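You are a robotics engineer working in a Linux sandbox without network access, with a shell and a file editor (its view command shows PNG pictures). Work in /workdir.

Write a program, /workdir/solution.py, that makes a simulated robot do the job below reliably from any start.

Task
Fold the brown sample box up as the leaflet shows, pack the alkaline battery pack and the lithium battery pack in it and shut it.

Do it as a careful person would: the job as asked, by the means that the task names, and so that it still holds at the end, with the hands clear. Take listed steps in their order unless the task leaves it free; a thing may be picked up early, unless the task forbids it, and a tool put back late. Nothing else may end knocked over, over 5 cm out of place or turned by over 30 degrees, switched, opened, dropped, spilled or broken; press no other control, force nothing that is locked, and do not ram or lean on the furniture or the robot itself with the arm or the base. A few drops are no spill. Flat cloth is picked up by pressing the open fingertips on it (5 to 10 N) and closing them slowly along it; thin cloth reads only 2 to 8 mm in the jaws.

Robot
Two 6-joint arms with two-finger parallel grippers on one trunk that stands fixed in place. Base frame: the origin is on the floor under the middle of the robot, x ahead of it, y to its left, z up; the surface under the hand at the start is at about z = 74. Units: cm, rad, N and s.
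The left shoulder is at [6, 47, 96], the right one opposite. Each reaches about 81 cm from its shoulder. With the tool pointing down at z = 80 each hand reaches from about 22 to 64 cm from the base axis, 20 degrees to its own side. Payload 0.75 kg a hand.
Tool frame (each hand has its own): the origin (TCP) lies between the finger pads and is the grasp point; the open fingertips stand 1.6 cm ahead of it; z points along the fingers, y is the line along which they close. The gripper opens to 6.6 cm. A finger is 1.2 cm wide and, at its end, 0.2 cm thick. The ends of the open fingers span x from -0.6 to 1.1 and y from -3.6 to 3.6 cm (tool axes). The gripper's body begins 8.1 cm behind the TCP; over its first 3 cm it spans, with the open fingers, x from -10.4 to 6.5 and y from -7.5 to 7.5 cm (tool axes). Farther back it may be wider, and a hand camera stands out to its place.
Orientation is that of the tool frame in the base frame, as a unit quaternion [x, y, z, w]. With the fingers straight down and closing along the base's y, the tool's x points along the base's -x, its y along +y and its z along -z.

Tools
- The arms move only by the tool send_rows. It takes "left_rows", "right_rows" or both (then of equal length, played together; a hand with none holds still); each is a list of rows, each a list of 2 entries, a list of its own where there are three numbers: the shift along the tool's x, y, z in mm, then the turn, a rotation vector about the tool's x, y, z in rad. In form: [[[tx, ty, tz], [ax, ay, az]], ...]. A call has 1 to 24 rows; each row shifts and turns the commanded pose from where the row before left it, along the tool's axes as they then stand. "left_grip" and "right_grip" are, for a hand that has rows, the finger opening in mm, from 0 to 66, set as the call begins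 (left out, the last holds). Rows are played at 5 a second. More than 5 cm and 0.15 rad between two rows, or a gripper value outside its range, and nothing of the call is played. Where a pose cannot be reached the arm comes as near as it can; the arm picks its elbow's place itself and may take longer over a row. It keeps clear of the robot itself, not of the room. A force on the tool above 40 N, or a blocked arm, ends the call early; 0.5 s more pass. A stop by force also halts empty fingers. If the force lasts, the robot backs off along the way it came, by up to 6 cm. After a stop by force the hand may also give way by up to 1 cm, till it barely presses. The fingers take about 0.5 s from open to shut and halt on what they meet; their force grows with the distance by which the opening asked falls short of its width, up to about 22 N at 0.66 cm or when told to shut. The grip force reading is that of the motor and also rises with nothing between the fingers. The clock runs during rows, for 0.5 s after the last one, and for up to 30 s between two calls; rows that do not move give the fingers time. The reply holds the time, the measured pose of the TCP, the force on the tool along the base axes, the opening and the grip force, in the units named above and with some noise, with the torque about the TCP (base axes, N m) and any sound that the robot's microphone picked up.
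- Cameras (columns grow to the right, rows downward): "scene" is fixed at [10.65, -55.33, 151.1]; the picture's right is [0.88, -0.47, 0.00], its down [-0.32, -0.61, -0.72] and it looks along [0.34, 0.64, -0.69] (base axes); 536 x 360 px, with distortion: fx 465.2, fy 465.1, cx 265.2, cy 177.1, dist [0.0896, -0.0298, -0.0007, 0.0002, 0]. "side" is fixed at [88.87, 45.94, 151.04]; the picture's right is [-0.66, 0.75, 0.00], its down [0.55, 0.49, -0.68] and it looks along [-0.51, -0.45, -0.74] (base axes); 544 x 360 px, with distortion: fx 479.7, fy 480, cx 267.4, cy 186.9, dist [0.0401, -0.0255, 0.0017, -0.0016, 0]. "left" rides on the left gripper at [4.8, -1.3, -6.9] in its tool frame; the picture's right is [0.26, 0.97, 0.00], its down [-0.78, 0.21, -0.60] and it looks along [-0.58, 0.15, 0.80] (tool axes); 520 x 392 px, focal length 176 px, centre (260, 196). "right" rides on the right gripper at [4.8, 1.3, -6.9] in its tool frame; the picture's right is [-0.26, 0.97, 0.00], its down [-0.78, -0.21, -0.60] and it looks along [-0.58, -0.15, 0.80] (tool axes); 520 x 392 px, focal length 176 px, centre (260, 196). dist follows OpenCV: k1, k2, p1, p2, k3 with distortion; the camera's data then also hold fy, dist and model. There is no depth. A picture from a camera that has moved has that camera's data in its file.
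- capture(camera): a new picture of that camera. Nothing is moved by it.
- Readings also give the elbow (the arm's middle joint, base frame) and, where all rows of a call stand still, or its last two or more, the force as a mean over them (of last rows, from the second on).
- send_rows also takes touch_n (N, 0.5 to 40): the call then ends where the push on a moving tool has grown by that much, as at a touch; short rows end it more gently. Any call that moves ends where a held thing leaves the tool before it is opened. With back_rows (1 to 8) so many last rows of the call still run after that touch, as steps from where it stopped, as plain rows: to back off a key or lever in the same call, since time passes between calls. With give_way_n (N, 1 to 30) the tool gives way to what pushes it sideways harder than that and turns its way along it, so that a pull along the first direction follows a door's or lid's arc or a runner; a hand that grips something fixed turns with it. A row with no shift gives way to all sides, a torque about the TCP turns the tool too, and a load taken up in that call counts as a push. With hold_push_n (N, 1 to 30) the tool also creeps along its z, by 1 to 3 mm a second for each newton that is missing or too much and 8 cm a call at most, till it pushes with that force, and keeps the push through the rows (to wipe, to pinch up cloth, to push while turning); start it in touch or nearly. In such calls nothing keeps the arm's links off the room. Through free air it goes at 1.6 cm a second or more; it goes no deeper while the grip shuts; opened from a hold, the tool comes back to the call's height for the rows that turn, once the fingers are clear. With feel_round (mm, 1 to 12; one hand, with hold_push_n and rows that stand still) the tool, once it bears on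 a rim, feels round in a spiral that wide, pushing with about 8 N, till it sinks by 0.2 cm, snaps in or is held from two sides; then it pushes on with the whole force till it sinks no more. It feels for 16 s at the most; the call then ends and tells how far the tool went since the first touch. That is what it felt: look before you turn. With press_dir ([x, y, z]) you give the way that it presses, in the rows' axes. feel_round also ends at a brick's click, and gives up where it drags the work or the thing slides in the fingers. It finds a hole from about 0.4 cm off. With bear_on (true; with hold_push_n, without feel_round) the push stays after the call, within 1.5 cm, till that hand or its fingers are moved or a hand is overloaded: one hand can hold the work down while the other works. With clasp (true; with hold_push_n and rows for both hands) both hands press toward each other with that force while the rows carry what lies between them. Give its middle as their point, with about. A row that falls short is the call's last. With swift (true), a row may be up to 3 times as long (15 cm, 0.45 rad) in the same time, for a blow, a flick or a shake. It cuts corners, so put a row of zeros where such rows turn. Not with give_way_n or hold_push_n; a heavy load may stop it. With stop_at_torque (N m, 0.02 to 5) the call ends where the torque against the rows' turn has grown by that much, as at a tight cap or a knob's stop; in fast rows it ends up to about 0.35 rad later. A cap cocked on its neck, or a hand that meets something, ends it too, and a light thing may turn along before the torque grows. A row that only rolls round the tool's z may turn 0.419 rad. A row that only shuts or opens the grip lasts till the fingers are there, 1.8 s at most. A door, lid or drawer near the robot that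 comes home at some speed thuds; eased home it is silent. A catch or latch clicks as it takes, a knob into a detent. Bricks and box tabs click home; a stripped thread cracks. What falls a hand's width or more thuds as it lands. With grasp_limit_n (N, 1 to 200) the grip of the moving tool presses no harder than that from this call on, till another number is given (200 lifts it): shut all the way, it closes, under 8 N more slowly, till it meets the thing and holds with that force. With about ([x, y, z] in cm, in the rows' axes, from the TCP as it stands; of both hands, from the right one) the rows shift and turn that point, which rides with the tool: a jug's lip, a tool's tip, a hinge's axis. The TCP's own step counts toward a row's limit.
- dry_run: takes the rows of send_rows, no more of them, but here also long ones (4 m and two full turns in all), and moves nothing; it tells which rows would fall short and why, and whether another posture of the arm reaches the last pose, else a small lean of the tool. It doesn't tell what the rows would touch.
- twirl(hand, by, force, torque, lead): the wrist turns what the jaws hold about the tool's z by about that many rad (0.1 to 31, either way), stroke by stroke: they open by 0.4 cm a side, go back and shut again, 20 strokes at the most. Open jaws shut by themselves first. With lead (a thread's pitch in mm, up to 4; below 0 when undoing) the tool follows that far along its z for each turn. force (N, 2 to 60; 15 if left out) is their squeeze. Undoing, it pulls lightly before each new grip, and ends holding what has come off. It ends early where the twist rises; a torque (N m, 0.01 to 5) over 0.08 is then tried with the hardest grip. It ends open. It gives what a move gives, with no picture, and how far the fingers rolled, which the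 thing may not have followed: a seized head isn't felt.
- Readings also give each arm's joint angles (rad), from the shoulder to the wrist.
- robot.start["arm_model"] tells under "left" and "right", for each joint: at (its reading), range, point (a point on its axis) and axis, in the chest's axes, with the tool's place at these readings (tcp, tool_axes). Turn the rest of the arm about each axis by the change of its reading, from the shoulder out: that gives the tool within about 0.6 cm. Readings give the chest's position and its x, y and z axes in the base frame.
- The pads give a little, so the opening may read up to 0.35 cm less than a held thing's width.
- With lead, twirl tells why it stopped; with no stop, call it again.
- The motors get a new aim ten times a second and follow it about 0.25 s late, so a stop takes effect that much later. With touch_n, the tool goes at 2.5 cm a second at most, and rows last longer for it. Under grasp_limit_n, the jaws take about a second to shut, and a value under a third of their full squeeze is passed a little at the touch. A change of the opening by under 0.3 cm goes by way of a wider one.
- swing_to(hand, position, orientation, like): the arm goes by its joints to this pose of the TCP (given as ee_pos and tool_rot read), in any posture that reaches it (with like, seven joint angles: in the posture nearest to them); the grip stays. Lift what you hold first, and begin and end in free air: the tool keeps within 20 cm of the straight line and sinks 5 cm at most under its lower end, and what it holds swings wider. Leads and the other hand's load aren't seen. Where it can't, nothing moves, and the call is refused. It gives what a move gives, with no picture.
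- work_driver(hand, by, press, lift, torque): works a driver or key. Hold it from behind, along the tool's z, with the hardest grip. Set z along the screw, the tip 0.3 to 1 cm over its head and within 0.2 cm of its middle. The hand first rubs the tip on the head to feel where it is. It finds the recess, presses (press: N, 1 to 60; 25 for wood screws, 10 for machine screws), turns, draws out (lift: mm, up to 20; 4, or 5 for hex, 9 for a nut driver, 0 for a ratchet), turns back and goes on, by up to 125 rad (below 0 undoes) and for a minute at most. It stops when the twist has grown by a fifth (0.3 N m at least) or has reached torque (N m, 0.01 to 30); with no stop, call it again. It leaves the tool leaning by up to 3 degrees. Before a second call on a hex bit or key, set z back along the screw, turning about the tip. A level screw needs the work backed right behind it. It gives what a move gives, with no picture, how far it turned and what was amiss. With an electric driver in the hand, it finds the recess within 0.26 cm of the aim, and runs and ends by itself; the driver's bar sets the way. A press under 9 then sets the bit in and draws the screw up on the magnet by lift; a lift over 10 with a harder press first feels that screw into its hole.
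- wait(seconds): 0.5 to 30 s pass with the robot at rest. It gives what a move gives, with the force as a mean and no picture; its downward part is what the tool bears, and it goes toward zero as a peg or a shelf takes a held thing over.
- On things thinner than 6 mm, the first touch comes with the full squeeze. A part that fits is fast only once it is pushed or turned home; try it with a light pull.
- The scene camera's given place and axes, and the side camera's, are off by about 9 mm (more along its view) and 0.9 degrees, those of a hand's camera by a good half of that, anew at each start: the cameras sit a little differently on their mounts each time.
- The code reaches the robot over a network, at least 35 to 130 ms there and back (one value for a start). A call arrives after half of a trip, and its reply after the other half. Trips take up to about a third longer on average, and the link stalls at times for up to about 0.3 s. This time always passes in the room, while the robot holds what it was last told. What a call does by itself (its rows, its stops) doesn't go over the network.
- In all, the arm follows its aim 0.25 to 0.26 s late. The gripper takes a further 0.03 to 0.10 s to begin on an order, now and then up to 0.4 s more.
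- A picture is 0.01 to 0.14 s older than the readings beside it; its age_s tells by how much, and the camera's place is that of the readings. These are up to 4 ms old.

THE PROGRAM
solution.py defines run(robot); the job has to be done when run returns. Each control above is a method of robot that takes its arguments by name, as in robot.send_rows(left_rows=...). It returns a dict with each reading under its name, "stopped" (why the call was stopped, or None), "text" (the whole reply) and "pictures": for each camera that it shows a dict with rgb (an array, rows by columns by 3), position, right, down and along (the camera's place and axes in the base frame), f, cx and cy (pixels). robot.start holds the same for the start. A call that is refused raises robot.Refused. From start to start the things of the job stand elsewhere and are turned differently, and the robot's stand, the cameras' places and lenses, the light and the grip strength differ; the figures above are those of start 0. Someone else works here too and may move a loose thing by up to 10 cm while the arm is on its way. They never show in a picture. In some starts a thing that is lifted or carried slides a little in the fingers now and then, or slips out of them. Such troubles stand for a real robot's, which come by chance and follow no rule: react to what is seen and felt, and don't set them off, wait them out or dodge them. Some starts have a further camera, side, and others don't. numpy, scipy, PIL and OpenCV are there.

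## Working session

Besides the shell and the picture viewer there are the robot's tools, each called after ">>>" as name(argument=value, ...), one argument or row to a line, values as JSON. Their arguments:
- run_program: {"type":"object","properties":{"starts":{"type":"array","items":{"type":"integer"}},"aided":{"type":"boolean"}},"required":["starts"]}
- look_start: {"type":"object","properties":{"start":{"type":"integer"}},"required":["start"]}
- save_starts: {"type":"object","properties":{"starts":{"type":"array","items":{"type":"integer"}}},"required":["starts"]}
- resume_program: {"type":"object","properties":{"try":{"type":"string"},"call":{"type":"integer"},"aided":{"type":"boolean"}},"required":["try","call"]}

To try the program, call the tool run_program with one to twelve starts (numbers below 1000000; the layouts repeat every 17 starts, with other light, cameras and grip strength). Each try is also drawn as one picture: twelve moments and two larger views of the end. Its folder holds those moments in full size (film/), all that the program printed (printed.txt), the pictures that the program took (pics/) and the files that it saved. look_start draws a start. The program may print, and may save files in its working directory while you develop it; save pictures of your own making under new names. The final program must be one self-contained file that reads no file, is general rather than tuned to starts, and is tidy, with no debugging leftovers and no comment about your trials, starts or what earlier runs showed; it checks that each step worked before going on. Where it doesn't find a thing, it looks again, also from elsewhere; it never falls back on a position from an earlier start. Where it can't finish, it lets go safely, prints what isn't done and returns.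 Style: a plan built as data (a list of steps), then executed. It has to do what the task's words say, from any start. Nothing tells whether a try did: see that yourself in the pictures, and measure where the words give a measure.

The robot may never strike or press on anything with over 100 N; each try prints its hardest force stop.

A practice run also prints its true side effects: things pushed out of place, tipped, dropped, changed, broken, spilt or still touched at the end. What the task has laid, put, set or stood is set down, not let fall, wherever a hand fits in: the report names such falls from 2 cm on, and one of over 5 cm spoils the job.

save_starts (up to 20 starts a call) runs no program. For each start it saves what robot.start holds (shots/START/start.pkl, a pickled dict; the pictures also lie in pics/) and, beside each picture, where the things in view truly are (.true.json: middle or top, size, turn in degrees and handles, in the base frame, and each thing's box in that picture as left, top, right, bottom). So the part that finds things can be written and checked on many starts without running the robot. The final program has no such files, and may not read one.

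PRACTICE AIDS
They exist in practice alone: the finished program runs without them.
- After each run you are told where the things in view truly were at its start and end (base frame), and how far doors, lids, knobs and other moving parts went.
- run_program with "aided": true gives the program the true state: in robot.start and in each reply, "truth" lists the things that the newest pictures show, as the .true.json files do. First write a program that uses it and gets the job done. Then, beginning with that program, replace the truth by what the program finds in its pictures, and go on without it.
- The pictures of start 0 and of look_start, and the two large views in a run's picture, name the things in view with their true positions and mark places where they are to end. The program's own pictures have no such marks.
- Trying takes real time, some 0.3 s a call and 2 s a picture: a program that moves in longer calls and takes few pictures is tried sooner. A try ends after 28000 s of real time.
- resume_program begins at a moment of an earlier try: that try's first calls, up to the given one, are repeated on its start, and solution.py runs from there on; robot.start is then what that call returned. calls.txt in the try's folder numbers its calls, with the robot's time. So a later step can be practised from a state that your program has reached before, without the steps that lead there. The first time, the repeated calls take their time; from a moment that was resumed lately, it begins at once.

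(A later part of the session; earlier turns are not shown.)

>>> run_program(
  starts=[166,181,142,144,148,149,150,154,155,156,157,175],
  aided=false,
)

```text
start 166: the program ran to its end; ended at 1218 s after 574 calls; force stops 0; side effects: none; picture: runs/079_start166/film.png
truly, at the start (base frame, cm): brown sample box middle [46.1, -11.6, 74.1], turned -177.0 degrees; alkaline battery pack middle [32.9, 20.4, 74.9], turned -158.0 degrees; brown sample box inside top [46.1, -11.8, 74.3], turned -177.0 degrees; lithium battery pack middle [49.7, 18.4, 74.9], turned 37.0 degrees; yellow t-shirt middle [61.5, 41.9, 75.1], its own corners (two of the hem, then the upper outer ends) [[73.5, 44.3, 75.3], [73.3, 37.8, 74.9], [64.7, 34.9, 74.9], [64.8, 49.2, 75.1]], the middle of its top edge [74.0, 42.2, 74.8], 27% lying open; brown sample box inner wall middle [45.5, 2.3, 74.1], turned to 0.0 degrees (shut 90.0, open 0.0); brown sample box right side middle [36.1, -12.1, 74.1], turned to 0.0 degrees (shut 90.0, open 0.0); brown sample box wall top middle [45.6, 0.1, 74.1], turned to 0.0 degrees (shut 90.0, open 0.0); brown sample box right front ear middle [35.7, -2.5, 74.1], turned to 0.0 degrees (shut 90.0, open 0.0); brown sample box right back ear middle [36.6, -21.5, 74.1], turned to 0.0 degrees (shut 90.0, open 0.0); brown sample box front wall middle [45.7, -2.1, 74.1], turned to -0.0 degrees (shut 90.0, open 0.0); brown sample box left front ear middle [55.7, -1.5, 74.1], turned to 0.0 degrees (shut 90.0, open 0.0); brown sample box back wall middle [46.6, -21.1, 74.1], turned to -0.0 degrees (shut 90.0, open 0.0); brown sample box right lid wing middle [37.9, -30.8, 74.1], turned to 0.0 degrees (shut 90.0, open 0.0); box leaflet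 middle [69.9, -3.5, 87.3], turned -92.0 degrees; brown sample box lid middle [47.0, -30.1, 74.1], turned to -0.0 degrees (shut 90.0, open 0.0)
truly, at the end (base frame, cm): brown sample box middle [38.1, 2.7, 74.1], turned -176.0 degrees; alkaline battery pack middle [35.0, 2.2, 75.2], turned 95.0 degrees; brown sample box inside top [38.1, 2.6, 74.3], turned -176.0 degrees; lithium battery pack middle [41.4, 2.6, 75.2], turned -86.0 degrees; brown sample box wall top middle [37.6, 10.1, 77.8], turned to 90.8 degrees (shut 90.0, open 0.0); brown sample box back wall middle [38.6, -4.9, 76.0], turned to 89.8 degrees (shut 90.0, open 0.0); brown sample box front wall middle [37.6, 10.4, 76.0], turned to 89.2 degrees (shut 90.0, open 0.0); brown sample box inner wall middle [37.6, 9.7, 76.0], turned to 88.1 degrees (shut 90.0, open 0.0); brown sample box lid flap middle [37.6, 9.3, 75.7], turned to 87.4 degrees (shut 90.0, open 0.0); brown sample box left back ear middle [44.6, -4.2, 76.0], turned to 89.5 degrees (shut 90.0, open 0.0); brown sample box left front ear middle [43.5, 10.5, 76.0], turned to 89.4 degrees (shut 90.0, open 0.0); brown sample box right front ear middle [31.7, 9.7, 76.0], turned to 89.4 degrees (shut 90.0, open 0.0); brown sample box right back ear middle [32.5, -5.0, 76.0], turned to 89.5 degrees (shut 90.0, open 0.0); brown sample box lid middle [38.1, 2.2, 77.5], turned to 92.9 degrees (shut 90.0, open 0.0); brown sample box left lid wing middle [45.8, 2.9, 76.1], turned to 89.7 degrees (shut 90.0, open 0.0); brown sample box left side middle [46.2, 3.3, 76.0], turned to 89.3 degrees (shut 90.0, open 0.0)
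truly, parts that move: brown sample box inner wall turns from 90 (shut) to 0 (open) degrees: 0 at the start, 0 to 108.4 on the way, 88.1 at the end; brown sample box right side turns from 90 (shut) to 0 (open) degrees: 0 at the start, 0 to 151.6 on the way, 89.3 at the end; brown sample box wall top turns from 90 (shut) to 0 (open) degrees: 0 at the start, -0.2 to 98.4 on the way, 90.8 at the end; brown sample box right front ear turns from 90 (shut) to 0 (open) degrees: 0 at the start, -48.5 to 154.4 on the way, 89.4 at the end; brown sample box right back ear turns from 90 (shut) to 0 (open) degrees: 0 at the start, -48.5 to 148.5 on the way, 89.5 at the end; brown sample box front wall turns from 90 (shut) to 0 (open) degrees: -0 at the start, -0.2 to 90.7 on the way, 89.2 at the end; brown sample box left front ear turns from 90 (shut) to 0 (open) degrees: 0 at the start, -36.9 to 156.5 on the way, 89.4 at the end; brown sample box back wall turns from 90 (shut) to 0 (open) degrees: -0 at the start, -0.1 to 90.7 on the way, 89.8 at the end
The box is folded, packed and shut.

start 181: the program ran to its end; ended at 1232 s after 590 calls; force stops 1, the hardest at 40 N; side effects: none; picture: runs/079_start181/film.png
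truly, at the start (base frame, cm): brown sample box middle [41.4, -7.9, 74.1], turned 146.0 degrees; alkaline battery pack middle [35.6, 21.5, 74.9], turned 10.0 degrees; brown sample box inside top [41.3, -8.1, 74.3], turned 146.0 degrees; lithium battery pack middle [47.3, 12.8, 74.9], turned -179.0 degrees; brown sample box back wall middle [36.0, -15.8, 74.1], turned to -0.0 degrees (shut 90.0, open 0.0); brown sample box right front ear middle [38.6, 5.6, 74.1], turned to 0.0 degrees (shut 90.0, open 0.0); brown sample box right back ear middle [27.9, -10.1, 74.1], turned to 0.0 degrees (shut 90.0, open 0.0); brown sample box right side middle [33.2, -2.2, 74.1], turned to 0.0 degrees (shut 90.0, open 0.0); brown sample box lid middle [30.9, -23.2, 74.1], turned to -0.0 degrees (shut 90.0, open 0.0); brown sample box right lid wing middle [23.3, -18.3, 74.1], turned to 0.0 degrees (shut 90.0, open 0.0); brown sample box left back ear middle [44.3, -21.4, 74.1], turned to 0.0 degrees (shut 90.0, open 0.0); brown sample box inner wall middle [49.3, 3.5, 74.1], turned to 0.0 degrees (shut 90.0, open 0.0); brown sample box wall top middle [48.1, 1.7, 74.1], turned to 0.0 degrees (shut 90.0, open 0.0); brown sample box left side middle [49.7, -13.6, 74.1], turned to 0.0 degrees (shut 90.0, open 0.0); brown sample box front wall middle [46.8, -0.1, 74.1], turned to -0.0 degrees (shut 90.0, open 0.0); brown sample box left lid wing middle [38.3, -28.5, 74.1], turned to 0.0 degrees (shut 90.0, open 0.0)
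truly, at the end (base frame, cm): brown sample box middle [38.1, 1.2, 74.1], turned -180.0 degrees; alkaline battery pack middle [34.9, 0.4, 75.2], turned -90.0 degrees; brown sample box inside top [38.1, 1.1, 74.3], turned -180.0 degrees; lithium battery pack middle [41.2, 0.8, 75.2], turned -91.0 degrees; brown sample box wall top middle [38.0, 8.6, 77.8], turned to 89.7 degrees (shut 90.0, open 0.0); brown sample box front wall middle [38.0, 8.9, 76.0], turned to 89.2 degrees (shut 90.0, open 0.0); brown sample box inner wall middle [38.0, 8.2, 76.0], turned to 89.2 degrees (shut 90.0, open 0.0); brown sample box lid flap middle [38.0, 7.8, 75.7], turned to 84.7 degrees (shut 90.0, open 0.0); brown sample box back wall middle [38.1, -6.5, 76.0], turned to 87.8 degrees (shut 90.0, open 0.0); brown sample box right back ear middle [32.1, -6.1, 76.0], turned to 89.3 degrees (shut 90.0, open 0.0); brown sample box lid middle [38.1, 0.6, 77.5], turned to 94.9 degrees (shut 90.0, open 0.0); brown sample box left side middle [46.3, 1.3, 76.0], turned to 89.4 degrees (shut 90.0, open 0.0); brown sample box right side middle [29.9, 1.2, 76.0], turned to 89.5 degrees (shut 90.0, open 0.0); brown sample box left lid wing middle [45.8, 0.9, 76.1], turned to 87.9 degrees (shut 90.0, open 0.0); brown sample box right lid wing middle [30.3, 0.7, 76.1], turned to 87.9 degrees (shut 90.0, open 0.0); box leaflet middle [68.7, -13.1, 87.3], turned -88.0 degrees
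truly, parts that move: brown sample box back wall turns from 90 (shut) to 0 (open) degrees: -0 at the start, -0.8 to 90.7 on the way, 87.8 at the end; brown sample box right front ear turns from 90 (shut) to 0 (open) degrees: 0 at the start, -60.3 to 155 on the way, 89.4 at the end; brown sample box right back ear turns from 90 (shut) to 0 (open) degrees: 0 at the start, -60.2 to 154.8 on the way, 89.3 at the end; brown sample box right side turns from 90 (shut) to 0 (open) degrees: 0 at the start, 0 to 155 on the way, 89.5 at the end; brown sample box lid turns from 90 (shut) to 0 (open) degrees: -0 at the start, -12.9 to 94.9 on the way, 94.9 at the end; brown sample box right lid wing turns from 90 (shut) to 0 (open) degrees: 0 at the start, -0.8 to 149.2 on the way, 87.9 at the end; brown sample box left back ear turns from 90 (shut) to 0 (open) degrees: 0 at the start, -26.4 to 153.3 on the way, 89.3 at the end; brown sample box inner wall turns from 90 (shut) to 0 (open) degrees: 0 at the start, -0.9 to 110 on the way, 89.2 at the end
lift the far side off the table: a move was stopped: stopped in row 5 (left hand): the force on the tool passed its limit at 40 N (the readings are from after the stop); the commanded pose is now the measured one
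The box is folded, packed and shut.

start 142: the program ran to its end; ended at 1061 s after 526 calls; force stops 0; side effects: none; picture: runs/079_start142/film.png
truly, at the start (base frame, cm): brown sample box middle [43.4, -2.2, 74.1], turned -176.0 degrees; alkaline battery pack middle [34.4, 30.0, 74.9], turned 106.0 degrees; brown sample box inside top [43.4, -2.4, 74.3], turned -176.0 degrees; lithium battery pack middle [49.7, 22.7, 74.9], turned 64.0 degrees; brown sample box right side middle [33.4, -2.9, 74.1], turned to 0.0 degrees (shut 90.0, open 0.0); brown sample box inner wall middle [42.4, 11.6, 74.1], turned to 0.0 degrees (shut 90.0, open 0.0); brown sample box right front ear middle [32.8, 6.6, 74.1], turned to 0.0 degrees (shut 90.0, open 0.0); brown sample box wall top middle [42.6, 9.5, 74.1], turned to 0.0 degrees (shut 90.0, open 0.0); brown sample box right back ear middle [34.1, -12.4, 74.1], turned to 0.0 degrees (shut 90.0, open 0.0); brown sample box front wall middle [42.7, 7.3, 74.1], turned to -0.0 degrees (shut 90.0, open 0.0); brown sample box back wall middle [44.1, -11.7, 74.1], turned to -0.0 degrees (shut 90.0, open 0.0); brown sample box right lid wing middle [35.7, -21.6, 74.1], turned to 0.0 degrees (shut 90.0, open 0.0); brown sample box left front ear middle [52.7, 8.1, 74.1], turned to 0.0 degrees (shut 90.0, open 0.0); brown sample box lid middle [44.8, -20.7, 74.1], turned to -0.0 degrees (shut 90.0, open 0.0); brown sample box left side middle [53.4, -1.5, 74.1], turned to 0.0 degrees (shut 90.0, open 0.0); brown sample box left back ear middle [54.0, -10.9, 74.1], turned to 0.0 degrees (shut 90.0, open 0.0)
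truly, at the end (base frame, cm): brown sample box middle [37.0, 1.7, 74.1], turned -177.0 degrees; alkaline battery pack middle [33.6, 1.0, 75.2], turned 93.0 degrees; brown sample box inside top [37.0, 1.5, 74.3], turned -177.0 degrees; lithium battery pack middle [40.0, 1.1, 75.2], turned 93.0 degrees; brown sample box wall top middle [36.6, 9.0, 77.8], turned to 92.0 degrees (shut 90.0, open 0.0); brown sample box front wall middle [36.5, 9.3, 76.0], turned to 89.2 degrees (shut 90.0, open 0.0); brown sample box inner wall middle [36.6, 8.6, 76.0], turned to 86.9 degrees (shut 90.0, open 0.0); brown sample box lid flap middle [36.6, 8.2, 75.7], turned to 82.6 degrees (shut 90.0, open 0.0); brown sample box back wall middle [37.4, -6.1, 76.0], turned to 86.2 degrees (shut 90.0, open 0.0); brown sample box left front ear middle [42.4, 9.3, 76.0], turned to 89.5 degrees (shut 90.0, open 0.0); brown sample box right front ear middle [30.7, 8.7, 76.0], turned to 89.5 degrees (shut 90.0, open 0.0); brown sample box right back ear middle [31.4, -6.0, 76.0], turned to 89.2 degrees (shut 90.0, open 0.0); brown sample box lid middle [37.0, 0.9, 77.5], turned to 96.4 degrees (shut 90.0, open 0.0); brown sample box left side middle [45.1, 2.1, 76.0], turned to 89.7 degrees (shut 90.0, open 0.0); brown sample box left lid wing middle [44.7, 1.6, 76.1], turned to 88.0 degrees (shut 90.0, open 0.0); brown sample box right side middle [28.8, 1.2, 76.0], turned to 89.7 degrees (shut 90.0, open 0.0)
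truly, parts that move: brown sample box right side turns from 90 (shut) to 0 (open) degrees: 0 at the start, 0 to 154.3 on the way, 89.7 at the end; brown sample box inner wall turns from 90 (shut) to 0 (open) degrees: 0 at the start, 0 to 109.8 on the way, 86.9 at the end; brown sample box right front ear turns from 90 (shut) to 0 (open) degrees: 0 at the start, -58.2 to 153.8 on the way, 89.5 at the end; brown sample box wall top turns from 90 (shut) to 0 (open) degrees: 0 at the start, 0 to 98.4 on the way, 92 at the end; brown sample box right back ear turns from 90 (shut) to 0 (open) degrees: 0 at the start, -58.1 to 153.9 on the way, 89.2 at the end; brown sample box front wall turns from 90 (shut) to 0 (open) degrees: -0 at the start, -0.1 to 90.7 on the way, 89.2 at the end; brown sample box back wall turns from 90 (shut) to 0 (open) degrees: -0 at the start, -0.8 to 90.7 on the way, 86.2 at the end; brown sample box right lid wing turns from 90 (shut) to 0 (open) degrees: 0 at the start, 0 to 149.6 on the way, 88.2 at the end
The box is folded, packed and shut.

start 144: the program ran to its end; ended at 1237 s after 594 calls; force stops 0; side effects: none; picture: runs/079_start144/film.png
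truly, at the start (base frame, cm): brown sample box middle [40.2, -19.1, 74.1], turned -177.0 degrees; alkaline battery pack middle [34.1, 10.8, 74.9], turned 12.0 degrees; brown sample box inside top [40.2, -19.2, 74.3], turned -177.0 degrees; lithium battery pack middle [58.9, 8.6, 74.9], turned -165.0 degrees; brown sample box back wall middle [40.7, -28.6, 74.1], turned to -0.0 degrees (shut 90.0, open 0.0); brown sample box right back ear middle [30.7, -29.0, 74.1], turned to 0.0 degrees (shut 90.0, open 0.0); brown sample box right side middle [30.2, -19.6, 74.1], turned to 0.0 degrees (shut 90.0, open 0.0); brown sample box lid middle [41.1, -37.6, 74.1], turned to -0.0 degrees (shut 90.0, open 0.0); brown sample box left back ear middle [50.6, -28.0, 74.1], turned to 0.0 degrees (shut 90.0, open 0.0); brown sample box left side middle [50.2, -18.5, 74.1], turned to 0.0 degrees (shut 90.0, open 0.0); brown sample box front wall middle [39.7, -9.5, 74.1], turned to -0.0 degrees (shut 90.0, open 0.0); brown sample box right lid wing middle [32.1, -38.3, 74.1], turned to 0.0 degrees (shut 90.0, open 0.0); brown sample box right front ear middle [29.7, -10.0, 74.1], turned to 0.0 degrees (shut 90.0, open 0.0); brown sample box wall top middle [39.5, -7.4, 74.1], turned to 0.0 degrees (shut 90.0, open 0.0); brown sample box left lid wing middle [50.2, -37.3, 74.1], turned to 0.0 degrees (shut 90.0, open 0.0); brown sample box inner wall middle [39.4, -5.2, 74.1], turned to 0.0 degrees (shut 90.0, open 0.0)
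truly, at the end (base frame, cm): brown sample box middle [37.0, 1.9, 74.1], turned -179.0 degrees; alkaline battery pack middle [33.9, 1.5, 75.2], turned -89.0 degrees; brown sample box inside top [37.0, 1.7, 74.3], turned -179.0 degrees; lithium battery pack middle [40.3, 1.6, 75.2], turned -89.0 degrees; brown sample box wall top middle [36.9, 9.2, 77.8], turned to 90.8 degrees (shut 90.0, open 0.0); brown sample box front wall middle [36.9, 9.6, 76.0], turned to 89.2 degrees (shut 90.0, open 0.0); brown sample box inner wall middle [36.9, 8.9, 76.0], turned to 88.1 degrees (shut 90.0, open 0.0); brown sample box lid flap middle [36.9, 8.4, 75.8], turned to 83.5 degrees (shut 90.0, open 0.0); brown sample box back wall middle [37.0, -5.9, 76.0], turned to 86.6 degrees (shut 90.0, open 0.0); brown sample box right back ear middle [31.0, -5.5, 76.0], turned to 90.5 degrees (shut 90.0, open 0.0); brown sample box left back ear middle [43.1, -5.3, 76.0], turned to 91.9 degrees (shut 90.0, open 0.0); brown sample box lid middle [37.0, 1.2, 77.5], turned to 95.7 degrees (shut 90.0, open 0.0); brown sample box left side middle [45.1, 2.0, 76.0], turned to 89.6 degrees (shut 90.0, open 0.0); brown sample box left lid wing middle [44.7, 1.4, 76.2], turned to 88.5 degrees (shut 90.0, open 0.0); brown sample box right side middle [28.8, 1.8, 76.0], turned to 89.8 degrees (shut 90.0, open 0.0); brown sample box right lid wing middle [29.2, 1.3, 76.2], turned to 87.2 degrees (shut 90.0, open 0.0)
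truly, parts that move: brown sample box back wall turns from 90 (shut) to 0 (open) degrees: -0 at the start, -0.1 to 90.9 on the way, 86.6 at the end; brown sample box right back ear turns from 90 (shut) to 0 (open) degrees: 0 at the start, -62.5 to 155.1 on the way, 90.5 at the end; brown sample box right side turns from 90 (shut) to 0 (open) degrees: 0 at the start, 0 to 155.7 on the way, 89.8 at the end; brown sample box lid turns from 90 (shut) to 0 (open) degrees: -0 at the start, -13.7 to 95.7 on the way, 95.7 at the end; brown sample box left back ear turns from 90 (shut) to 0 (open) degrees: 0 at the start, -35.1 to 166.5 on the way, 91.9 at the end; brown sample box left side turns from 90 (shut) to 0 (open) degrees: 0 at the start, -0.5 to 148.2 on the way, 89.6 at the end; brown sample box front wall turns from 90 (shut) to 0 (open) degrees: -0 at the start, -0.2 to 90.7 on the way, 89.2 at the end; brown sample box right lid wing turns from 90 (shut) to 0 (open) degrees: 0 at the start, 0 to 147.9 on the way, 87.2 at the end
pack the alkaline battery pack: a move was stopped: stopped in row 2 (left hand): the held thing left the tool; the commanded pose is now the measured one
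The box is folded, packed and shut.

start 148: the program ran to its end; ended at 1113 s after 552 calls; force stops 0; side effects: none; picture: runs/079_start148/film.png
truly, at the start (base frame, cm): brown sample box middle [42.1, -7.4, 74.1], turned 150.0 degrees; alkaline battery pack middle [33.9, 17.1, 74.9], turned 36.0 degrees; brown sample box inside top [42.0, -7.6, 74.3], turned 150.0 degrees; lithium battery pack middle [49.0, 21.0, 74.9], turned 166.0 degrees; brown sample box right back ear middle [28.7, -10.7, 74.1], turned to 0.0 degrees (shut 90.0, open 0.0); brown sample box right side middle [33.4, -2.4, 74.1], turned to 0.0 degrees (shut 90.0, open 0.0); brown sample box right front ear middle [38.2, 5.9, 74.1], turned to 0.0 degrees (shut 90.0, open 0.0); brown sample box back wall middle [37.3, -15.7, 74.1], turned to -0.0 degrees (shut 90.0, open 0.0); brown sample box right lid wing middle [24.9, -19.2, 74.1], turned to 0.0 degrees (shut 90.0, open 0.0); brown sample box lid middle [32.9, -23.5, 74.1], turned to 0.0 degrees (shut 90.0, open 0.0); brown sample box inner wall middle [49.0, 4.6, 74.1], turned to 0.0 degrees (shut 90.0, open 0.0); brown sample box wall top middle [47.9, 2.7, 74.1], turned to 0.0 degrees (shut 90.0, open 0.0); brown sample box front wall middle [46.9, 0.8, 74.1], turned to -0.0 degrees (shut 90.0, open 0.0); brown sample box left back ear middle [46.0, -20.6, 74.1], turned to 0.0 degrees (shut 90.0, open 0.0); brown sample box left side middle [50.8, -12.4, 74.1], turned to 0.0 degrees (shut 90.0, open 0.0); brown sample box lid flap middle [28.6, -30.9, 74.1], turned to 0.0 degrees (shut 90.0, open 0.0)
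truly, at the end (base frame, cm): brown sample box middle [38.5, 0.6, 74.1], turned 180.0 degrees; alkaline battery pack middle [34.7, -0.4, 75.2], turned -88.0 degrees; brown sample box inside top [38.5, 0.4, 74.3], turned 180.0 degrees; lithium battery pack middle [42.4, -0.3, 75.2], turned -89.0 degrees; brown sample box wall top middle [38.6, 8.0, 77.8], turned to 91.3 degrees (shut 90.0, open 0.0); brown sample box front wall middle [38.6, 8.3, 76.0], turned to 89.2 degrees (shut 90.0, open 0.0); brown sample box inner wall middle [38.6, 7.6, 76.0], turned to 87.6 degrees (shut 90.0, open 0.0); brown sample box lid flap middle [38.6, 7.2, 75.7], turned to 86.3 degrees (shut 90.0, open 0.0); brown sample box back wall middle [38.5, -7.1, 76.0], turned to 88.9 degrees (shut 90.0, open 0.0); brown sample box left front ear middle [44.5, 7.9, 76.0], turned to 89.4 degrees (shut 90.0, open 0.0); brown sample box right front ear middle [32.7, 8.0, 76.0], turned to 89.4 degrees (shut 90.0, open 0.0); brown sample box left back ear middle [44.5, -6.8, 76.0], turned to 89.4 degrees (shut 90.0, open 0.0); brown sample box right back ear middle [32.4, -6.7, 76.0], turned to 89.4 degrees (shut 90.0, open 0.0); brown sample box lid middle [38.5, 0.0, 77.5], turned to 93.8 degrees (shut 90.0, open 0.0); brown sample box left side middle [46.7, 0.5, 76.0], turned to 89.3 degrees (shut 90.0, open 0.0); brown sample box left lid wing middle [46.3, 0.2, 76.1], turned to 87.4 degrees (shut 90.0, open 0.0)
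truly, parts that move: brown sample box right back ear turns from 90 (shut) to 0 (open) degrees: 0 at the start, -58.9 to 153.6 on the way, 89.4 at the end; brown sample box right side turns from 90 (shut) to 0 (open) degrees: 0 at the start, 0 to 154.6 on the way, 89.3 at the end; brown sample box right front ear turns from 90 (shut) to 0 (open) degrees: 0 at the start, -58.9 to 155.2 on the way, 89.4 at the end; brown sample box back wall turns from 90 (shut) to 0 (open) degrees: -0 at the start, -0.1 to 90.7 on the way, 88.9 at the end; brown sample box right lid wing turns from 90 (shut) to 0 (open) degrees: 0 at the start, 0 to 148.4 on the way, 87.4 at the end; brown sample box lid turns from 90 (shut) to 0 (open) degrees: 0 at the start, -9.6 to 93.8 on the way, 93.8 at the end; brown sample box inner wall turns from 90 (shut) to 0 (open) degrees: 0 at the start, 0 to 109.2 on the way, 87.6 at the end; brown sample box wall top turns from 90 (shut) to 0 (open) degrees: 0 at the start, 0 to 98.6 on the way, 91.3 at the end
The box is folded, packed and shut.

start 149: the program ran to its end; ended at 1071 s after 534 calls; force stops 0; side effects: none; picture: runs/079_start149/film.png
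truly, at the start (base frame, cm): brown sample box middle [46.1, -11.6, 74.1], turned -177.0 degrees; alkaline battery pack middle [32.9, 20.4, 74.9], turned -158.0 degrees; brown sample box inside top [46.1, -11.8, 74.3], turned -177.0 degrees; lithium battery pack middle [49.7, 18.4, 74.9], turned 37.0 degrees; brown sample box right side middle [36.1, -12.1, 74.1], turned to 0.0 degrees (shut 90.0, open 0.0); brown sample box right front ear middle [35.7, -2.5, 74.1], turned to 0.0 degrees (shut 90.0, open 0.0); brown sample box right back ear middle [36.6, -21.5, 74.1], turned to 0.0 degrees (shut 90.0, open 0.0); brown sample box inner wall middle [45.5, 2.3, 74.1], turned to 0.0 degrees (shut 90.0, open 0.0); brown sample box wall top middle [45.6, 0.1, 74.1], turned to 0.0 degrees (shut 90.0, open 0.0); brown sample box front wall middle [45.7, -2.1, 74.1], turned to -0.0 degrees (shut 90.0, open 0.0); brown sample box back wall middle [46.6, -21.1, 74.1], turned to -0.0 degrees (shut 90.0, open 0.0); brown sample box right lid wing middle [37.9, -30.8, 74.1], turned to 0.0 degrees (shut 90.0, open 0.0); brown sample box lid middle [47.0, -30.1, 74.1], turned to -0.0 degrees (shut 90.0, open 0.0); brown sample box left front ear middle [55.7, -1.5, 74.1], turned to 0.0 degrees (shut 90.0, open 0.0); brown sample box left side middle [56.1, -11.1, 74.1], turned to 0.0 degrees (shut 90.0, open 0.0)
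truly, at the end (base frame, cm): brown sample box middle [37.9, 2.3, 74.1], turned -179.0 degrees; alkaline battery pack middle [34.4, 1.7, 75.2], turned 91.0 degrees; brown sample box inside top [37.9, 2.1, 74.3], turned -179.0 degrees; lithium battery pack middle [41.3, 2.0, 75.2], turned -90.0 degrees; brown sample box wall top middle [37.8, 9.6, 77.8], turned to 92.7 degrees (shut 90.0, open 0.0); brown sample box front wall middle [37.8, 10.0, 76.0], turned to 89.2 degrees (shut 90.0, open 0.0); brown sample box inner wall middle [37.8, 9.2, 76.0], turned to 86.2 degrees (shut 90.0, open 0.0); brown sample box lid flap middle [37.8, 8.8, 75.7], turned to 84.6 degrees (shut 90.0, open 0.0); brown sample box back wall middle [38.0, -5.5, 76.0], turned to 87.8 degrees (shut 90.0, open 0.0); brown sample box lid middle [37.9, 1.6, 77.5], turned to 94.9 degrees (shut 90.0, open 0.0); brown sample box right side middle [29.8, 2.2, 76.0], turned to 89.5 degrees (shut 90.0, open 0.0); brown sample box right lid wing middle [30.2, 1.7, 76.1], turned to 87.6 degrees (shut 90.0, open 0.0); brown sample box left side middle [46.1, 2.4, 76.0], turned to 89.4 degrees (shut 90.0, open 0.0); brown sample box left lid wing middle [45.6, 1.9, 76.1], turned to 89.2 degrees (shut 90.0, open 0.0); box leaflet middle [69.9, -3.5, 87.3], turned -92.0 degrees; yellow t-shirt middle [61.5, 41.9, 75.1], its own corners (two of the hem, then the upper outer ends) [[73.5, 44.3, 75.3], [73.3, 37.8, 74.9], [64.7, 34.9, 74.9], [64.8, 49.2, 75.1]], the middle of its top edge [74.0, 42.2, 74.8], 27% lying open
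truly, parts that move: brown sample box right side turns from 90 (shut) to 0 (open) degrees: 0 at the start, 0 to 147.8 on the way, 89.5 at the end; brown sample box right front ear turns from 90 (shut) to 0 (open) degrees: 0 at the start, -33.5 to 151.5 on the way, 89.4 at the end; brown sample box right back ear turns from 90 (shut) to 0 (open) degrees: 0 at the start, -33.4 to 146.6 on the way, 89.3 at the end; brown sample box inner wall turns from 90 (shut) to 0 (open) degrees: 0 at the start, 0 to 109.9 on the way, 86.2 at the end; brown sample box wall top turns from 90 (shut) to 0 (open) degrees: 0 at the start, 0 to 98.7 on the way, 92.7 at the end; brown sample box front wall turns from 90 (shut) to 0 (open) degrees: -0 at the start, -0.2 to 90.9 on the way, 89.2 at the end; brown sample box back wall turns from 90 (shut) to 0 (open) degrees: -0 at the start, -0.9 to 90.7 on the way, 87.8 at the end; brown sample box right lid wing turns from 90 (shut) to 0 (open) degrees: 0 at the start, 0 to 148.6 on the way, 87.6 at the end
The box is folded, packed and shut.

start 150: the program ran to its end; ended at 1266 s after 595 calls; force stops 0; side effects: none; picture: runs/079_start150/film.png
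truly, at the start (base frame, cm): brown sample box middle [43.9, -6.1, 74.1], turned -163.0 degrees; alkaline battery pack middle [42.9, 31.2, 74.9], turned -132.0 degrees; brown sample box inside top [43.9, -6.2, 74.3], turned -163.0 degrees; lithium battery pack middle [38.2, 16.3, 74.9], turned -77.0 degrees; brown sample box inner wall middle [39.7, 7.2, 74.1], turned to 0.0 degrees (shut 90.0, open 0.0); brown sample box right front ear middle [31.5, 0.1, 74.1], turned to 0.0 degrees (shut 90.0, open 0.0); brown sample box right side middle [34.3, -9.1, 74.1], turned to 0.0 degrees (shut 90.0, open 0.0); brown sample box wall top middle [40.4, 5.1, 74.1], turned to 0.0 degrees (shut 90.0, open 0.0); brown sample box front wall middle [41.0, 3.0, 74.1], turned to -0.0 degrees (shut 90.0, open 0.0); brown sample box left front ear middle [50.5, 6.1, 74.1], turned to 0.0 degrees (shut 90.0, open 0.0); brown sample box right back ear middle [37.2, -18.1, 74.1], turned to 0.0 degrees (shut 90.0, open 0.0); brown sample box back wall middle [46.7, -15.2, 74.1], turned to -0.0 degrees (shut 90.0, open 0.0); brown sample box right lid wing middle [40.9, -26.7, 74.1], turned to 0.0 degrees (shut 90.0, open 0.0); brown sample box left side middle [53.4, -3.1, 74.1], turned to 0.0 degrees (shut 90.0, open 0.0); brown sample box lid middle [49.4, -23.7, 74.1], turned to -0.0 degrees (shut 90.0, open 0.0); brown sample box left back ear middle [56.2, -12.1, 74.1], turned to 0.0 degrees (shut 90.0, open 0.0)
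truly, at the end (base frame, cm): brown sample box middle [37.3, 0.8, 74.1], turned -178.0 degrees; alkaline battery pack middle [33.8, 0.5, 75.2], turned 93.0 degrees; brown sample box inside top [37.3, 0.7, 74.3], turned -178.0 degrees; lithium battery pack middle [40.5, 0.1, 75.2], turned 93.0 degrees; brown sample box wall top middle [37.0, 8.2, 77.8], turned to 90.9 degrees (shut 90.0, open 0.0); brown sample box back wall middle [37.6, -6.9, 76.0], turned to 86.2 degrees (shut 90.0, open 0.0); brown sample box front wall middle [36.9, 8.5, 76.0], turned to 89.2 degrees (shut 90.0, open 0.0); brown sample box inner wall middle [37.0, 7.8, 76.0], turned to 88.0 degrees (shut 90.0, open 0.0); brown sample box lid flap middle [37.0, 7.3, 75.8], turned to 82.7 degrees (shut 90.0, open 0.0); brown sample box left front ear middle [42.8, 8.4, 76.0], turned to 89.5 degrees (shut 90.0, open 0.0); brown sample box left back ear middle [43.6, -6.3, 76.0], turned to 89.2 degrees (shut 90.0, open 0.0); brown sample box right back ear middle [31.6, -6.8, 76.0], turned to 89.2 degrees (shut 90.0, open 0.0); brown sample box right front ear middle [31.1, 7.9, 76.0], turned to 89.5 degrees (shut 90.0, open 0.0); brown sample box lid middle [37.3, 0.1, 77.5], turned to 96.4 degrees (shut 90.0, open 0.0); brown sample box left side middle [45.4, 1.2, 76.0], turned to 89.7 degrees (shut 90.0, open 0.0); brown sample box left lid wing middle [45.0, 0.6, 76.1], turned to 88.3 degrees (shut 90.0, open 0.0)
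truly, parts that move: brown sample box inner wall turns from 90 (shut) to 0 (open) degrees: 0 at the start, 0 to 110 on the way, 88 at the end; brown sample box right front ear turns from 90 (shut) to 0 (open) degrees: 0 at the start, -38.4 to 150.9 on the way, 89.5 at the end; brown sample box right side turns from 90 (shut) to 0 (open) degrees: 0 at the start, 0 to 148.9 on the way, 89.9 at the end; brown sample box wall top turns from 90 (shut) to 0 (open) degrees: 0 at the start, 0 to 98.7 on the way, 90.9 at the end; brown sample box front wall turns from 90 (shut) to 0 (open) degrees: -0 at the start, -0.2 to 90.8 on the way, 89.2 at the end; brown sample box left front ear turns from 90 (shut) to 0 (open) degrees: 0 at the start, -45.2 to 164.3 on the way, 89.5 at the end; brown sample box right back ear turns from 90 (shut) to 0 (open) degrees: 0 at the start, -38.3 to 152.9 on the way, 89.2 at the end; brown sample box back wall turns from 90 (shut) to 0 (open) degrees: -0 at the start, -0.1 to 90.7 on the way, 86.2 at the end
move the packs out of the way: the red pack has slipped out
The box is folded, packed and shut.

start 154: the program ran to its end; ended at 1081 s after 535 calls; force stops 0; side effects: none; picture: runs/079_start154/film.png
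truly, at the start (base frame, cm): brown sample box middle [39.4, -12.5, 74.1], turned 158.0 degrees; alkaline battery pack middle [33.2, 9.8, 74.9], turned 153.0 degrees; brown sample box inside top [39.4, -12.7, 74.3], turned 158.0 degrees; lithium battery pack middle [45.1, 14.9, 74.9], turned -114.0 degrees; brown sample box right back ear middle [26.6, -17.6, 74.1], turned to 0.0 degrees (shut 90.0, open 0.0); brown sample box right side middle [30.1, -8.8, 74.1], turned to 0.0 degrees (shut 90.0, open 0.0); brown sample box back wall middle [35.9, -21.4, 74.1], turned to -0.0 degrees (shut 90.0, open 0.0); brown sample box right lid wing middle [24.0, -26.6, 74.1], turned to 0.0 degrees (shut 90.0, open 0.0); brown sample box lid middle [32.6, -29.7, 74.1], turned to 0.0 degrees (shut 90.0, open 0.0); brown sample box right front ear middle [33.7, 0.1, 74.1], turned to 0.0 degrees (shut 90.0, open 0.0); brown sample box front wall middle [42.9, -3.6, 74.1], turned to -0.0 degrees (shut 90.0, open 0.0); brown sample box left back ear middle [45.2, -25.0, 74.1], turned to 0.0 degrees (shut 90.0, open 0.0); brown sample box left side middle [48.7, -16.2, 74.1], turned to 0.0 degrees (shut 90.0, open 0.0); brown sample box wall top middle [43.7, -1.6, 74.1], turned to 0.0 degrees (shut 90.0, open 0.0); brown sample box inner wall middle [44.5, 0.4, 74.1], turned to 0.0 degrees (shut 90.0, open 0.0); brown sample box left lid wing middle [40.9, -33.3, 74.1], turned to 0.0 degrees (shut 90.0, open 0.0)
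truly, at the end (base frame, cm): brown sample box middle [37.7, 2.0, 74.1], turned -179.0 degrees; alkaline battery pack middle [34.1, 1.6, 75.2], turned 90.0 degrees; brown sample box inside top [37.7, 1.8, 74.3], turned -179.0 degrees; brown sample box wall top middle [37.5, 9.3, 77.8], turned to 92.9 degrees (shut 90.0, open 0.0); brown sample box front wall middle [37.5, 9.7, 76.0], turned to 89.2 degrees (shut 90.0, open 0.0); brown sample box inner wall middle [37.5, 9.0, 76.0], turned to 86.0 degrees (shut 90.0, open 0.0); brown sample box lid flap middle [37.6, 8.5, 75.7], turned to 84.6 degrees (shut 90.0, open 0.0); brown sample box back wall middle [37.9, -5.7, 76.0], turned to 87.8 degrees (shut 90.0, open 0.0); brown sample box left front ear middle [43.4, 9.5, 76.0], turned to 89.4 degrees (shut 90.0, open 0.0); brown sample box left back ear middle [43.9, -5.2, 76.0], turned to 89.3 degrees (shut 90.0, open 0.0); brown sample box right back ear middle [31.8, -5.5, 76.0], turned to 89.3 degrees (shut 90.0, open 0.0); brown sample box lid middle [37.7, 1.3, 77.5], turned to 94.9 degrees (shut 90.0, open 0.0); brown sample box left side middle [45.9, 2.2, 76.0], turned to 89.4 degrees (shut 90.0, open 0.0); brown sample box right side middle [29.6, 1.8, 76.0], turned to 89.7 degrees (shut 90.0, open 0.0); brown sample box left lid wing middle [45.5, 1.7, 76.1], turned to 88.0 degrees (shut 90.0, open 0.0); brown sample box right lid wing middle [30.0, 1.3, 76.1], turned to 87.5 degrees (shut 90.0, open 0.0)
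truly, parts that move: brown sample box right back ear turns from 90 (shut) to 0 (open) degrees: 0 at the start, -55.1 to 152.4 on the way, 89.3 at the end; brown sample box right side turns from 90 (shut) to 0 (open) degrees: 0 at the start, 0 to 153.4 on the way, 89.7 at the end; brown sample box back wall turns from 90 (shut) to 0 (open) degrees: -0 at the start, -0.8 to 90.7 on the way, 87.8 at the end; brown sample box right lid wing turns from 90 (shut) to 0 (open) degrees: 0 at the start, -0.4 to 148.4 on the way, 87.5 at the end; brown sample box lid turns from 90 (shut) to 0 (open) degrees: 0 at the start, -12.1 to 94.9 on the way, 94.9 at the end; brown sample box right front ear turns from 90 (shut) to 0 (open) degrees: 0 at the start, -55.1 to 150.6 on the way, 89.5 at the end; brown sample box front wall turns from 90 (shut) to 0 (open) degrees: -0 at the start, -0.1 to 90 on the way, 89.2 at the end; brown sample box left back ear turns from 90 (shut) to 0 (open) degrees: 0 at the start, -34.7 to 155.5 on the way, 89.3 at the end
The box is folded, packed and shut.

start 155: the program ran to its end; ended at 1073 s after 536 calls; force stops 0; side effects: none; picture: runs/079_start155/film.png
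truly, at the start (base frame, cm): brown sample box middle [42.9, -11.7, 74.1], turned 178.0 degrees; alkaline battery pack middle [36.4, 9.3, 74.9], turned -173.0 degrees; brown sample box inside top [42.9, -11.9, 74.3], turned 178.0 degrees; lithium battery pack middle [54.0, 10.8, 74.9], turned 22.0 degrees; brown sample box back wall middle [42.5, -21.2, 74.1], turned to -0.0 degrees (shut 90.0, open 0.0); brown sample box lid middle [42.1, -30.2, 74.1], turned to -0.0 degrees (shut 90.0, open 0.0); brown sample box right back ear middle [32.5, -20.7, 74.1], turned to 0.0 degrees (shut 90.0, open 0.0); brown sample box right lid wing middle [33.0, -30.1, 74.1], turned to 0.0 degrees (shut 90.0, open 0.0); box leaflet middle [64.2, -18.7, 87.3], turned -94.0 degrees; brown sample box left back ear middle [52.5, -21.6, 74.1], turned to 0.0 degrees (shut 90.0, open 0.0); brown sample box left lid wing middle [51.2, -30.9, 74.1], turned to 0.0 degrees (shut 90.0, open 0.0); brown sample box right side middle [32.9, -11.3, 74.1], turned to 0.0 degrees (shut 90.0, open 0.0); brown sample box lid flap middle [41.8, -38.8, 74.1], turned to 0.0 degrees (shut 90.0, open 0.0); brown sample box left side middle [52.9, -12.1, 74.1], turned to 0.0 degrees (shut 90.0, open 0.0); brown sample box front wall middle [43.3, -2.2, 74.1], turned to -0.0 degrees (shut 90.0, open 0.0); brown sample box right front ear middle [33.3, -1.7, 74.1], turned to 0.0 degrees (shut 90.0, open 0.0)
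truly, at the end (base frame, cm): brown sample box middle [38.0, 1.3, 74.1], turned -178.0 degrees; alkaline battery pack middle [34.9, 0.8, 75.2], turned 93.0 degrees; brown sample box inside top [38.1, 1.1, 74.3], turned -178.0 degrees; lithium battery pack middle [41.7, 0.9, 75.2], turned -87.0 degrees; brown sample box wall top middle [37.8, 8.7, 77.8], turned to 91.6 degrees (shut 90.0, open 0.0); brown sample box back wall middle [38.3, -6.4, 76.0], turned to 88.9 degrees (shut 90.0, open 0.0); brown sample box front wall middle [37.8, 9.0, 76.0], turned to 89.2 degrees (shut 90.0, open 0.0); brown sample box inner wall middle [37.8, 8.3, 76.0], turned to 87.3 degrees (shut 90.0, open 0.0); brown sample box lid flap middle [37.8, 7.9, 75.7], turned to 86.2 degrees (shut 90.0, open 0.0); brown sample box left back ear middle [44.4, -5.8, 76.0], turned to 89.4 degrees (shut 90.0, open 0.0); brown sample box left front ear middle [43.7, 8.9, 76.0], turned to 89.4 degrees (shut 90.0, open 0.0); brown sample box right front ear middle [31.9, 8.4, 76.0], turned to 89.4 degrees (shut 90.0, open 0.0); brown sample box right back ear middle [32.3, -6.3, 76.0], turned to 89.4 degrees (shut 90.0, open 0.0); brown sample box lid middle [38.1, 0.7, 77.5], turned to 93.8 degrees (shut 90.0, open 0.0); brown sample box left side middle [46.2, 1.6, 76.0], turned to 89.3 degrees (shut 90.0, open 0.0); brown sample box left lid wing middle [45.8, 1.2, 76.1], turned to 89.4 degrees (shut 90.0, open 0.0)
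truly, parts that move: brown sample box back wall turns from 90 (shut) to 0 (open) degrees: -0 at the start, -1 to 90.7 on the way, 88.9 at the end; brown sample box lid turns from 90 (shut) to 0 (open) degrees: -0 at the start, -17.4 to 93.8 on the way, 93.8 at the end; brown sample box right back ear turns from 90 (shut) to 0 (open) degrees: 0 at the start, -46 to 152.1 on the way, 89.4 at the end; brown sample box right lid wing turns from 90 (shut) to 0 (open) degrees: 0 at the start, 0 to 146.2 on the way, 86.9 at the end; brown sample box left back ear turns from 90 (shut) to 0 (open) degrees: 0 at the start, -36 to 154.1 on the way, 89.4 at the end; brown sample box left lid wing turns from 90 (shut) to 0 (open) degrees: 0 at the start, 0 to 151.7 on the way, 89.4 at the end; brown sample box right side turns from 90 (shut) to 0 (open) degrees: 0 at the start, 0 to 150.9 on the way, 89.3 at the end; brown sample box lid flap turns from 90 (shut) to 0 (open) degrees: 0 at the start, -34 to 108 on the way, 86.2 at the end
The box is folded, packed and shut.

start 156: the program ran to its end; ended at 1158 s after 570 calls; force stops 1, the hardest at 40 N; side effects: none; picture: runs/079_start156/film.png
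truly, at the start (base frame, cm): brown sample box middle [41.1, -12.1, 74.1], turned 157.0 degrees; alkaline battery pack middle [34.0, 20.0, 74.9], turned 176.0 degrees; brown sample box inside top [41.1, -12.3, 74.3], turned 157.0 degrees; lithium battery pack middle [51.3, 19.6, 74.9], turned 74.0 degrees; brown sample box back wall middle [37.4, -20.9, 74.1], turned to -0.0 degrees (shut 90.0, open 0.0); brown sample box right back ear middle [28.3, -17.0, 74.1], turned to 0.0 degrees (shut 90.0, open 0.0); brown sample box lid middle [34.0, -29.2, 74.1], turned to -0.0 degrees (shut 90.0, open 0.0); brown sample box left back ear middle [46.7, -24.7, 74.1], turned to 0.0 degrees (shut 90.0, open 0.0); brown sample box right side middle [31.9, -8.3, 74.1], turned to 0.0 degrees (shut 90.0, open 0.0); brown sample box left side middle [50.4, -16.0, 74.1], turned to 0.0 degrees (shut 90.0, open 0.0); brown sample box right lid wing middle [25.5, -26.0, 74.1], turned to 0.0 degrees (shut 90.0, open 0.0); brown sample box left lid wing middle [42.2, -33.0, 74.1], turned to 0.0 degrees (shut 90.0, open 0.0); brown sample box right front ear middle [35.6, 0.6, 74.1], turned to 0.0 degrees (shut 90.0, open 0.0); brown sample box front wall middle [44.8, -3.3, 74.1], turned to -0.0 degrees (shut 90.0, open 0.0); brown sample box inner wall middle [46.5, 0.7, 74.1], turned to 0.0 degrees (shut 90.0, open 0.0); brown sample box wall top middle [45.6, -1.3, 74.1], turned to 0.0 degrees (shut 90.0, open 0.0)
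truly, at the end (base frame, cm): brown sample box middle [37.3, 0.0, 74.1], turned -177.0 degrees; alkaline battery pack middle [34.2, -0.3, 75.2], turned 92.0 degrees; brown sample box inside top [37.3, -0.1, 74.3], turned -177.0 degrees; lithium battery pack middle [40.5, 0.0, 75.2], turned 93.0 degrees; brown sample box wall top middle [36.9, 7.4, 77.8], turned to 92.9 degrees (shut 90.0, open 0.0); brown sample box back wall middle [37.7, -7.7, 76.0], turned to 87.2 degrees (shut 90.0, open 0.0); brown sample box front wall middle [36.9, 7.7, 76.0], turned to 89.2 degrees (shut 90.0, open 0.0); brown sample box inner wall middle [36.9, 7.0, 76.0], turned to 86.0 degrees (shut 90.0, open 0.0); brown sample box lid flap middle [36.9, 6.5, 75.8], turned to 84.0 degrees (shut 90.0, open 0.0); brown sample box left back ear middle [43.7, -7.0, 76.0], turned to 90.1 degrees (shut 90.0, open 0.0); brown sample box left front ear middle [42.8, 7.7, 76.0], turned to 89.5 degrees (shut 90.0, open 0.0); brown sample box right front ear middle [31.0, 7.1, 76.0], turned to 89.4 degrees (shut 90.0, open 0.0); brown sample box right back ear middle [31.6, -7.6, 76.0], turned to 89.2 degrees (shut 90.0, open 0.0); brown sample box lid middle [37.3, -0.7, 77.5], turned to 95.4 degrees (shut 90.0, open 0.0); brown sample box left side middle [45.4, 0.5, 76.0], turned to 89.7 degrees (shut 90.0, open 0.0); brown sample box left lid wing middle [45.0, 0.0, 76.1], turned to 87.8 degrees (shut 90.0, open 0.0)
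truly, parts that move: brown sample box back wall turns from 90 (shut) to 0 (open) degrees: -0 at the start, -0.8 to 90.7 on the way, 87.2 at the end; brown sample box right back ear turns from 90 (shut) to 0 (open) degrees: 0 at the start, -33.3 to 151.3 on the way, 89.2 at the end; brown sample box lid turns from 90 (shut) to 0 (open) degrees: -0 at the start, -21.1 to 95.4 on the way, 95.4 at the end; brown sample box left back ear turns from 90 (shut) to 0 (open) degrees: 0 at the start, -73.7 to 155.4 on the way, 90.1 at the end; brown sample box right side turns from 90 (shut) to 0 (open) degrees: 0 at the start, 0 to 147.8 on the way, 89.5 at the end; brown sample box left side turns from 90 (shut) to 0 (open) degrees: 0 at the start, 0 to 159.2 on the way, 89.7 at the end; brown sample box right lid wing turns from 90 (shut) to 0 (open) degrees: 0 at the start, -0.1 to 144.4 on the way, 87 at the end; brown sample box left lid wing turns from 90 (shut) to 0 (open) degrees: 0 at the start, 0 to 149.3 on the way, 87.8 at the end
fold the far side up: a move was stopped: stopped in row 3 (right hand): the force on the tool passed its limit at 40 N (the readings are from after the stop); the commanded pose is now the measured one
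The box is folded, packed and shut.

start 157: the program ran to its end; ended at 1180 s after 570 calls; force stops 0; side effects: none; picture: runs/079_start157/film.png
truly, at the start (base frame, cm): brown sample box middle [44.8, -20.5, 74.1], turned 179.0 degrees; alkaline battery pack middle [38.7, 22.7, 74.9], turned -105.0 degrees; brown sample box inside top [44.8, -20.7, 74.3], turned 179.0 degrees; lithium battery pack middle [35.2, 10.5, 74.9], turned 166.0 degrees; brown sample box back wall middle [44.7, -30.0, 74.1], turned to -0.0 degrees (shut 90.0, open 0.0); brown sample box right back ear middle [34.7, -29.8, 74.1], turned to 0.0 degrees (shut 90.0, open 0.0); brown sample box lid middle [44.6, -39.0, 74.1], turned to -0.0 degrees (shut 90.0, open 0.0); brown sample box right lid wing middle [35.5, -39.2, 74.1], turned to 0.0 degrees (shut 90.0, open 0.0); brown sample box right side middle [34.8, -20.4, 74.1], turned to 0.0 degrees (shut 90.0, open 0.0); brown sample box left back ear middle [54.6, -30.0, 74.1], turned to 0.0 degrees (shut 90.0, open 0.0); brown sample box left lid wing middle [53.6, -39.4, 74.1], turned to 0.0 degrees (shut 90.0, open 0.0); brown sample box inner wall middle [44.9, -6.6, 74.1], turned to 0.0 degrees (shut 90.0, open 0.0); brown sample box left side middle [54.8, -20.6, 74.1], turned to 0.0 degrees (shut 90.0, open 0.0); brown sample box right front ear middle [34.9, -10.8, 74.1], turned to 0.0 degrees (shut 90.0, open 0.0); brown sample box lid flap middle [44.5, -47.6, 74.1], turned to 0.0 degrees (shut 90.0, open 0.0); brown sample box wall top middle [44.9, -8.8, 74.1], turned to 0.0 degrees (shut 90.0, open 0.0)
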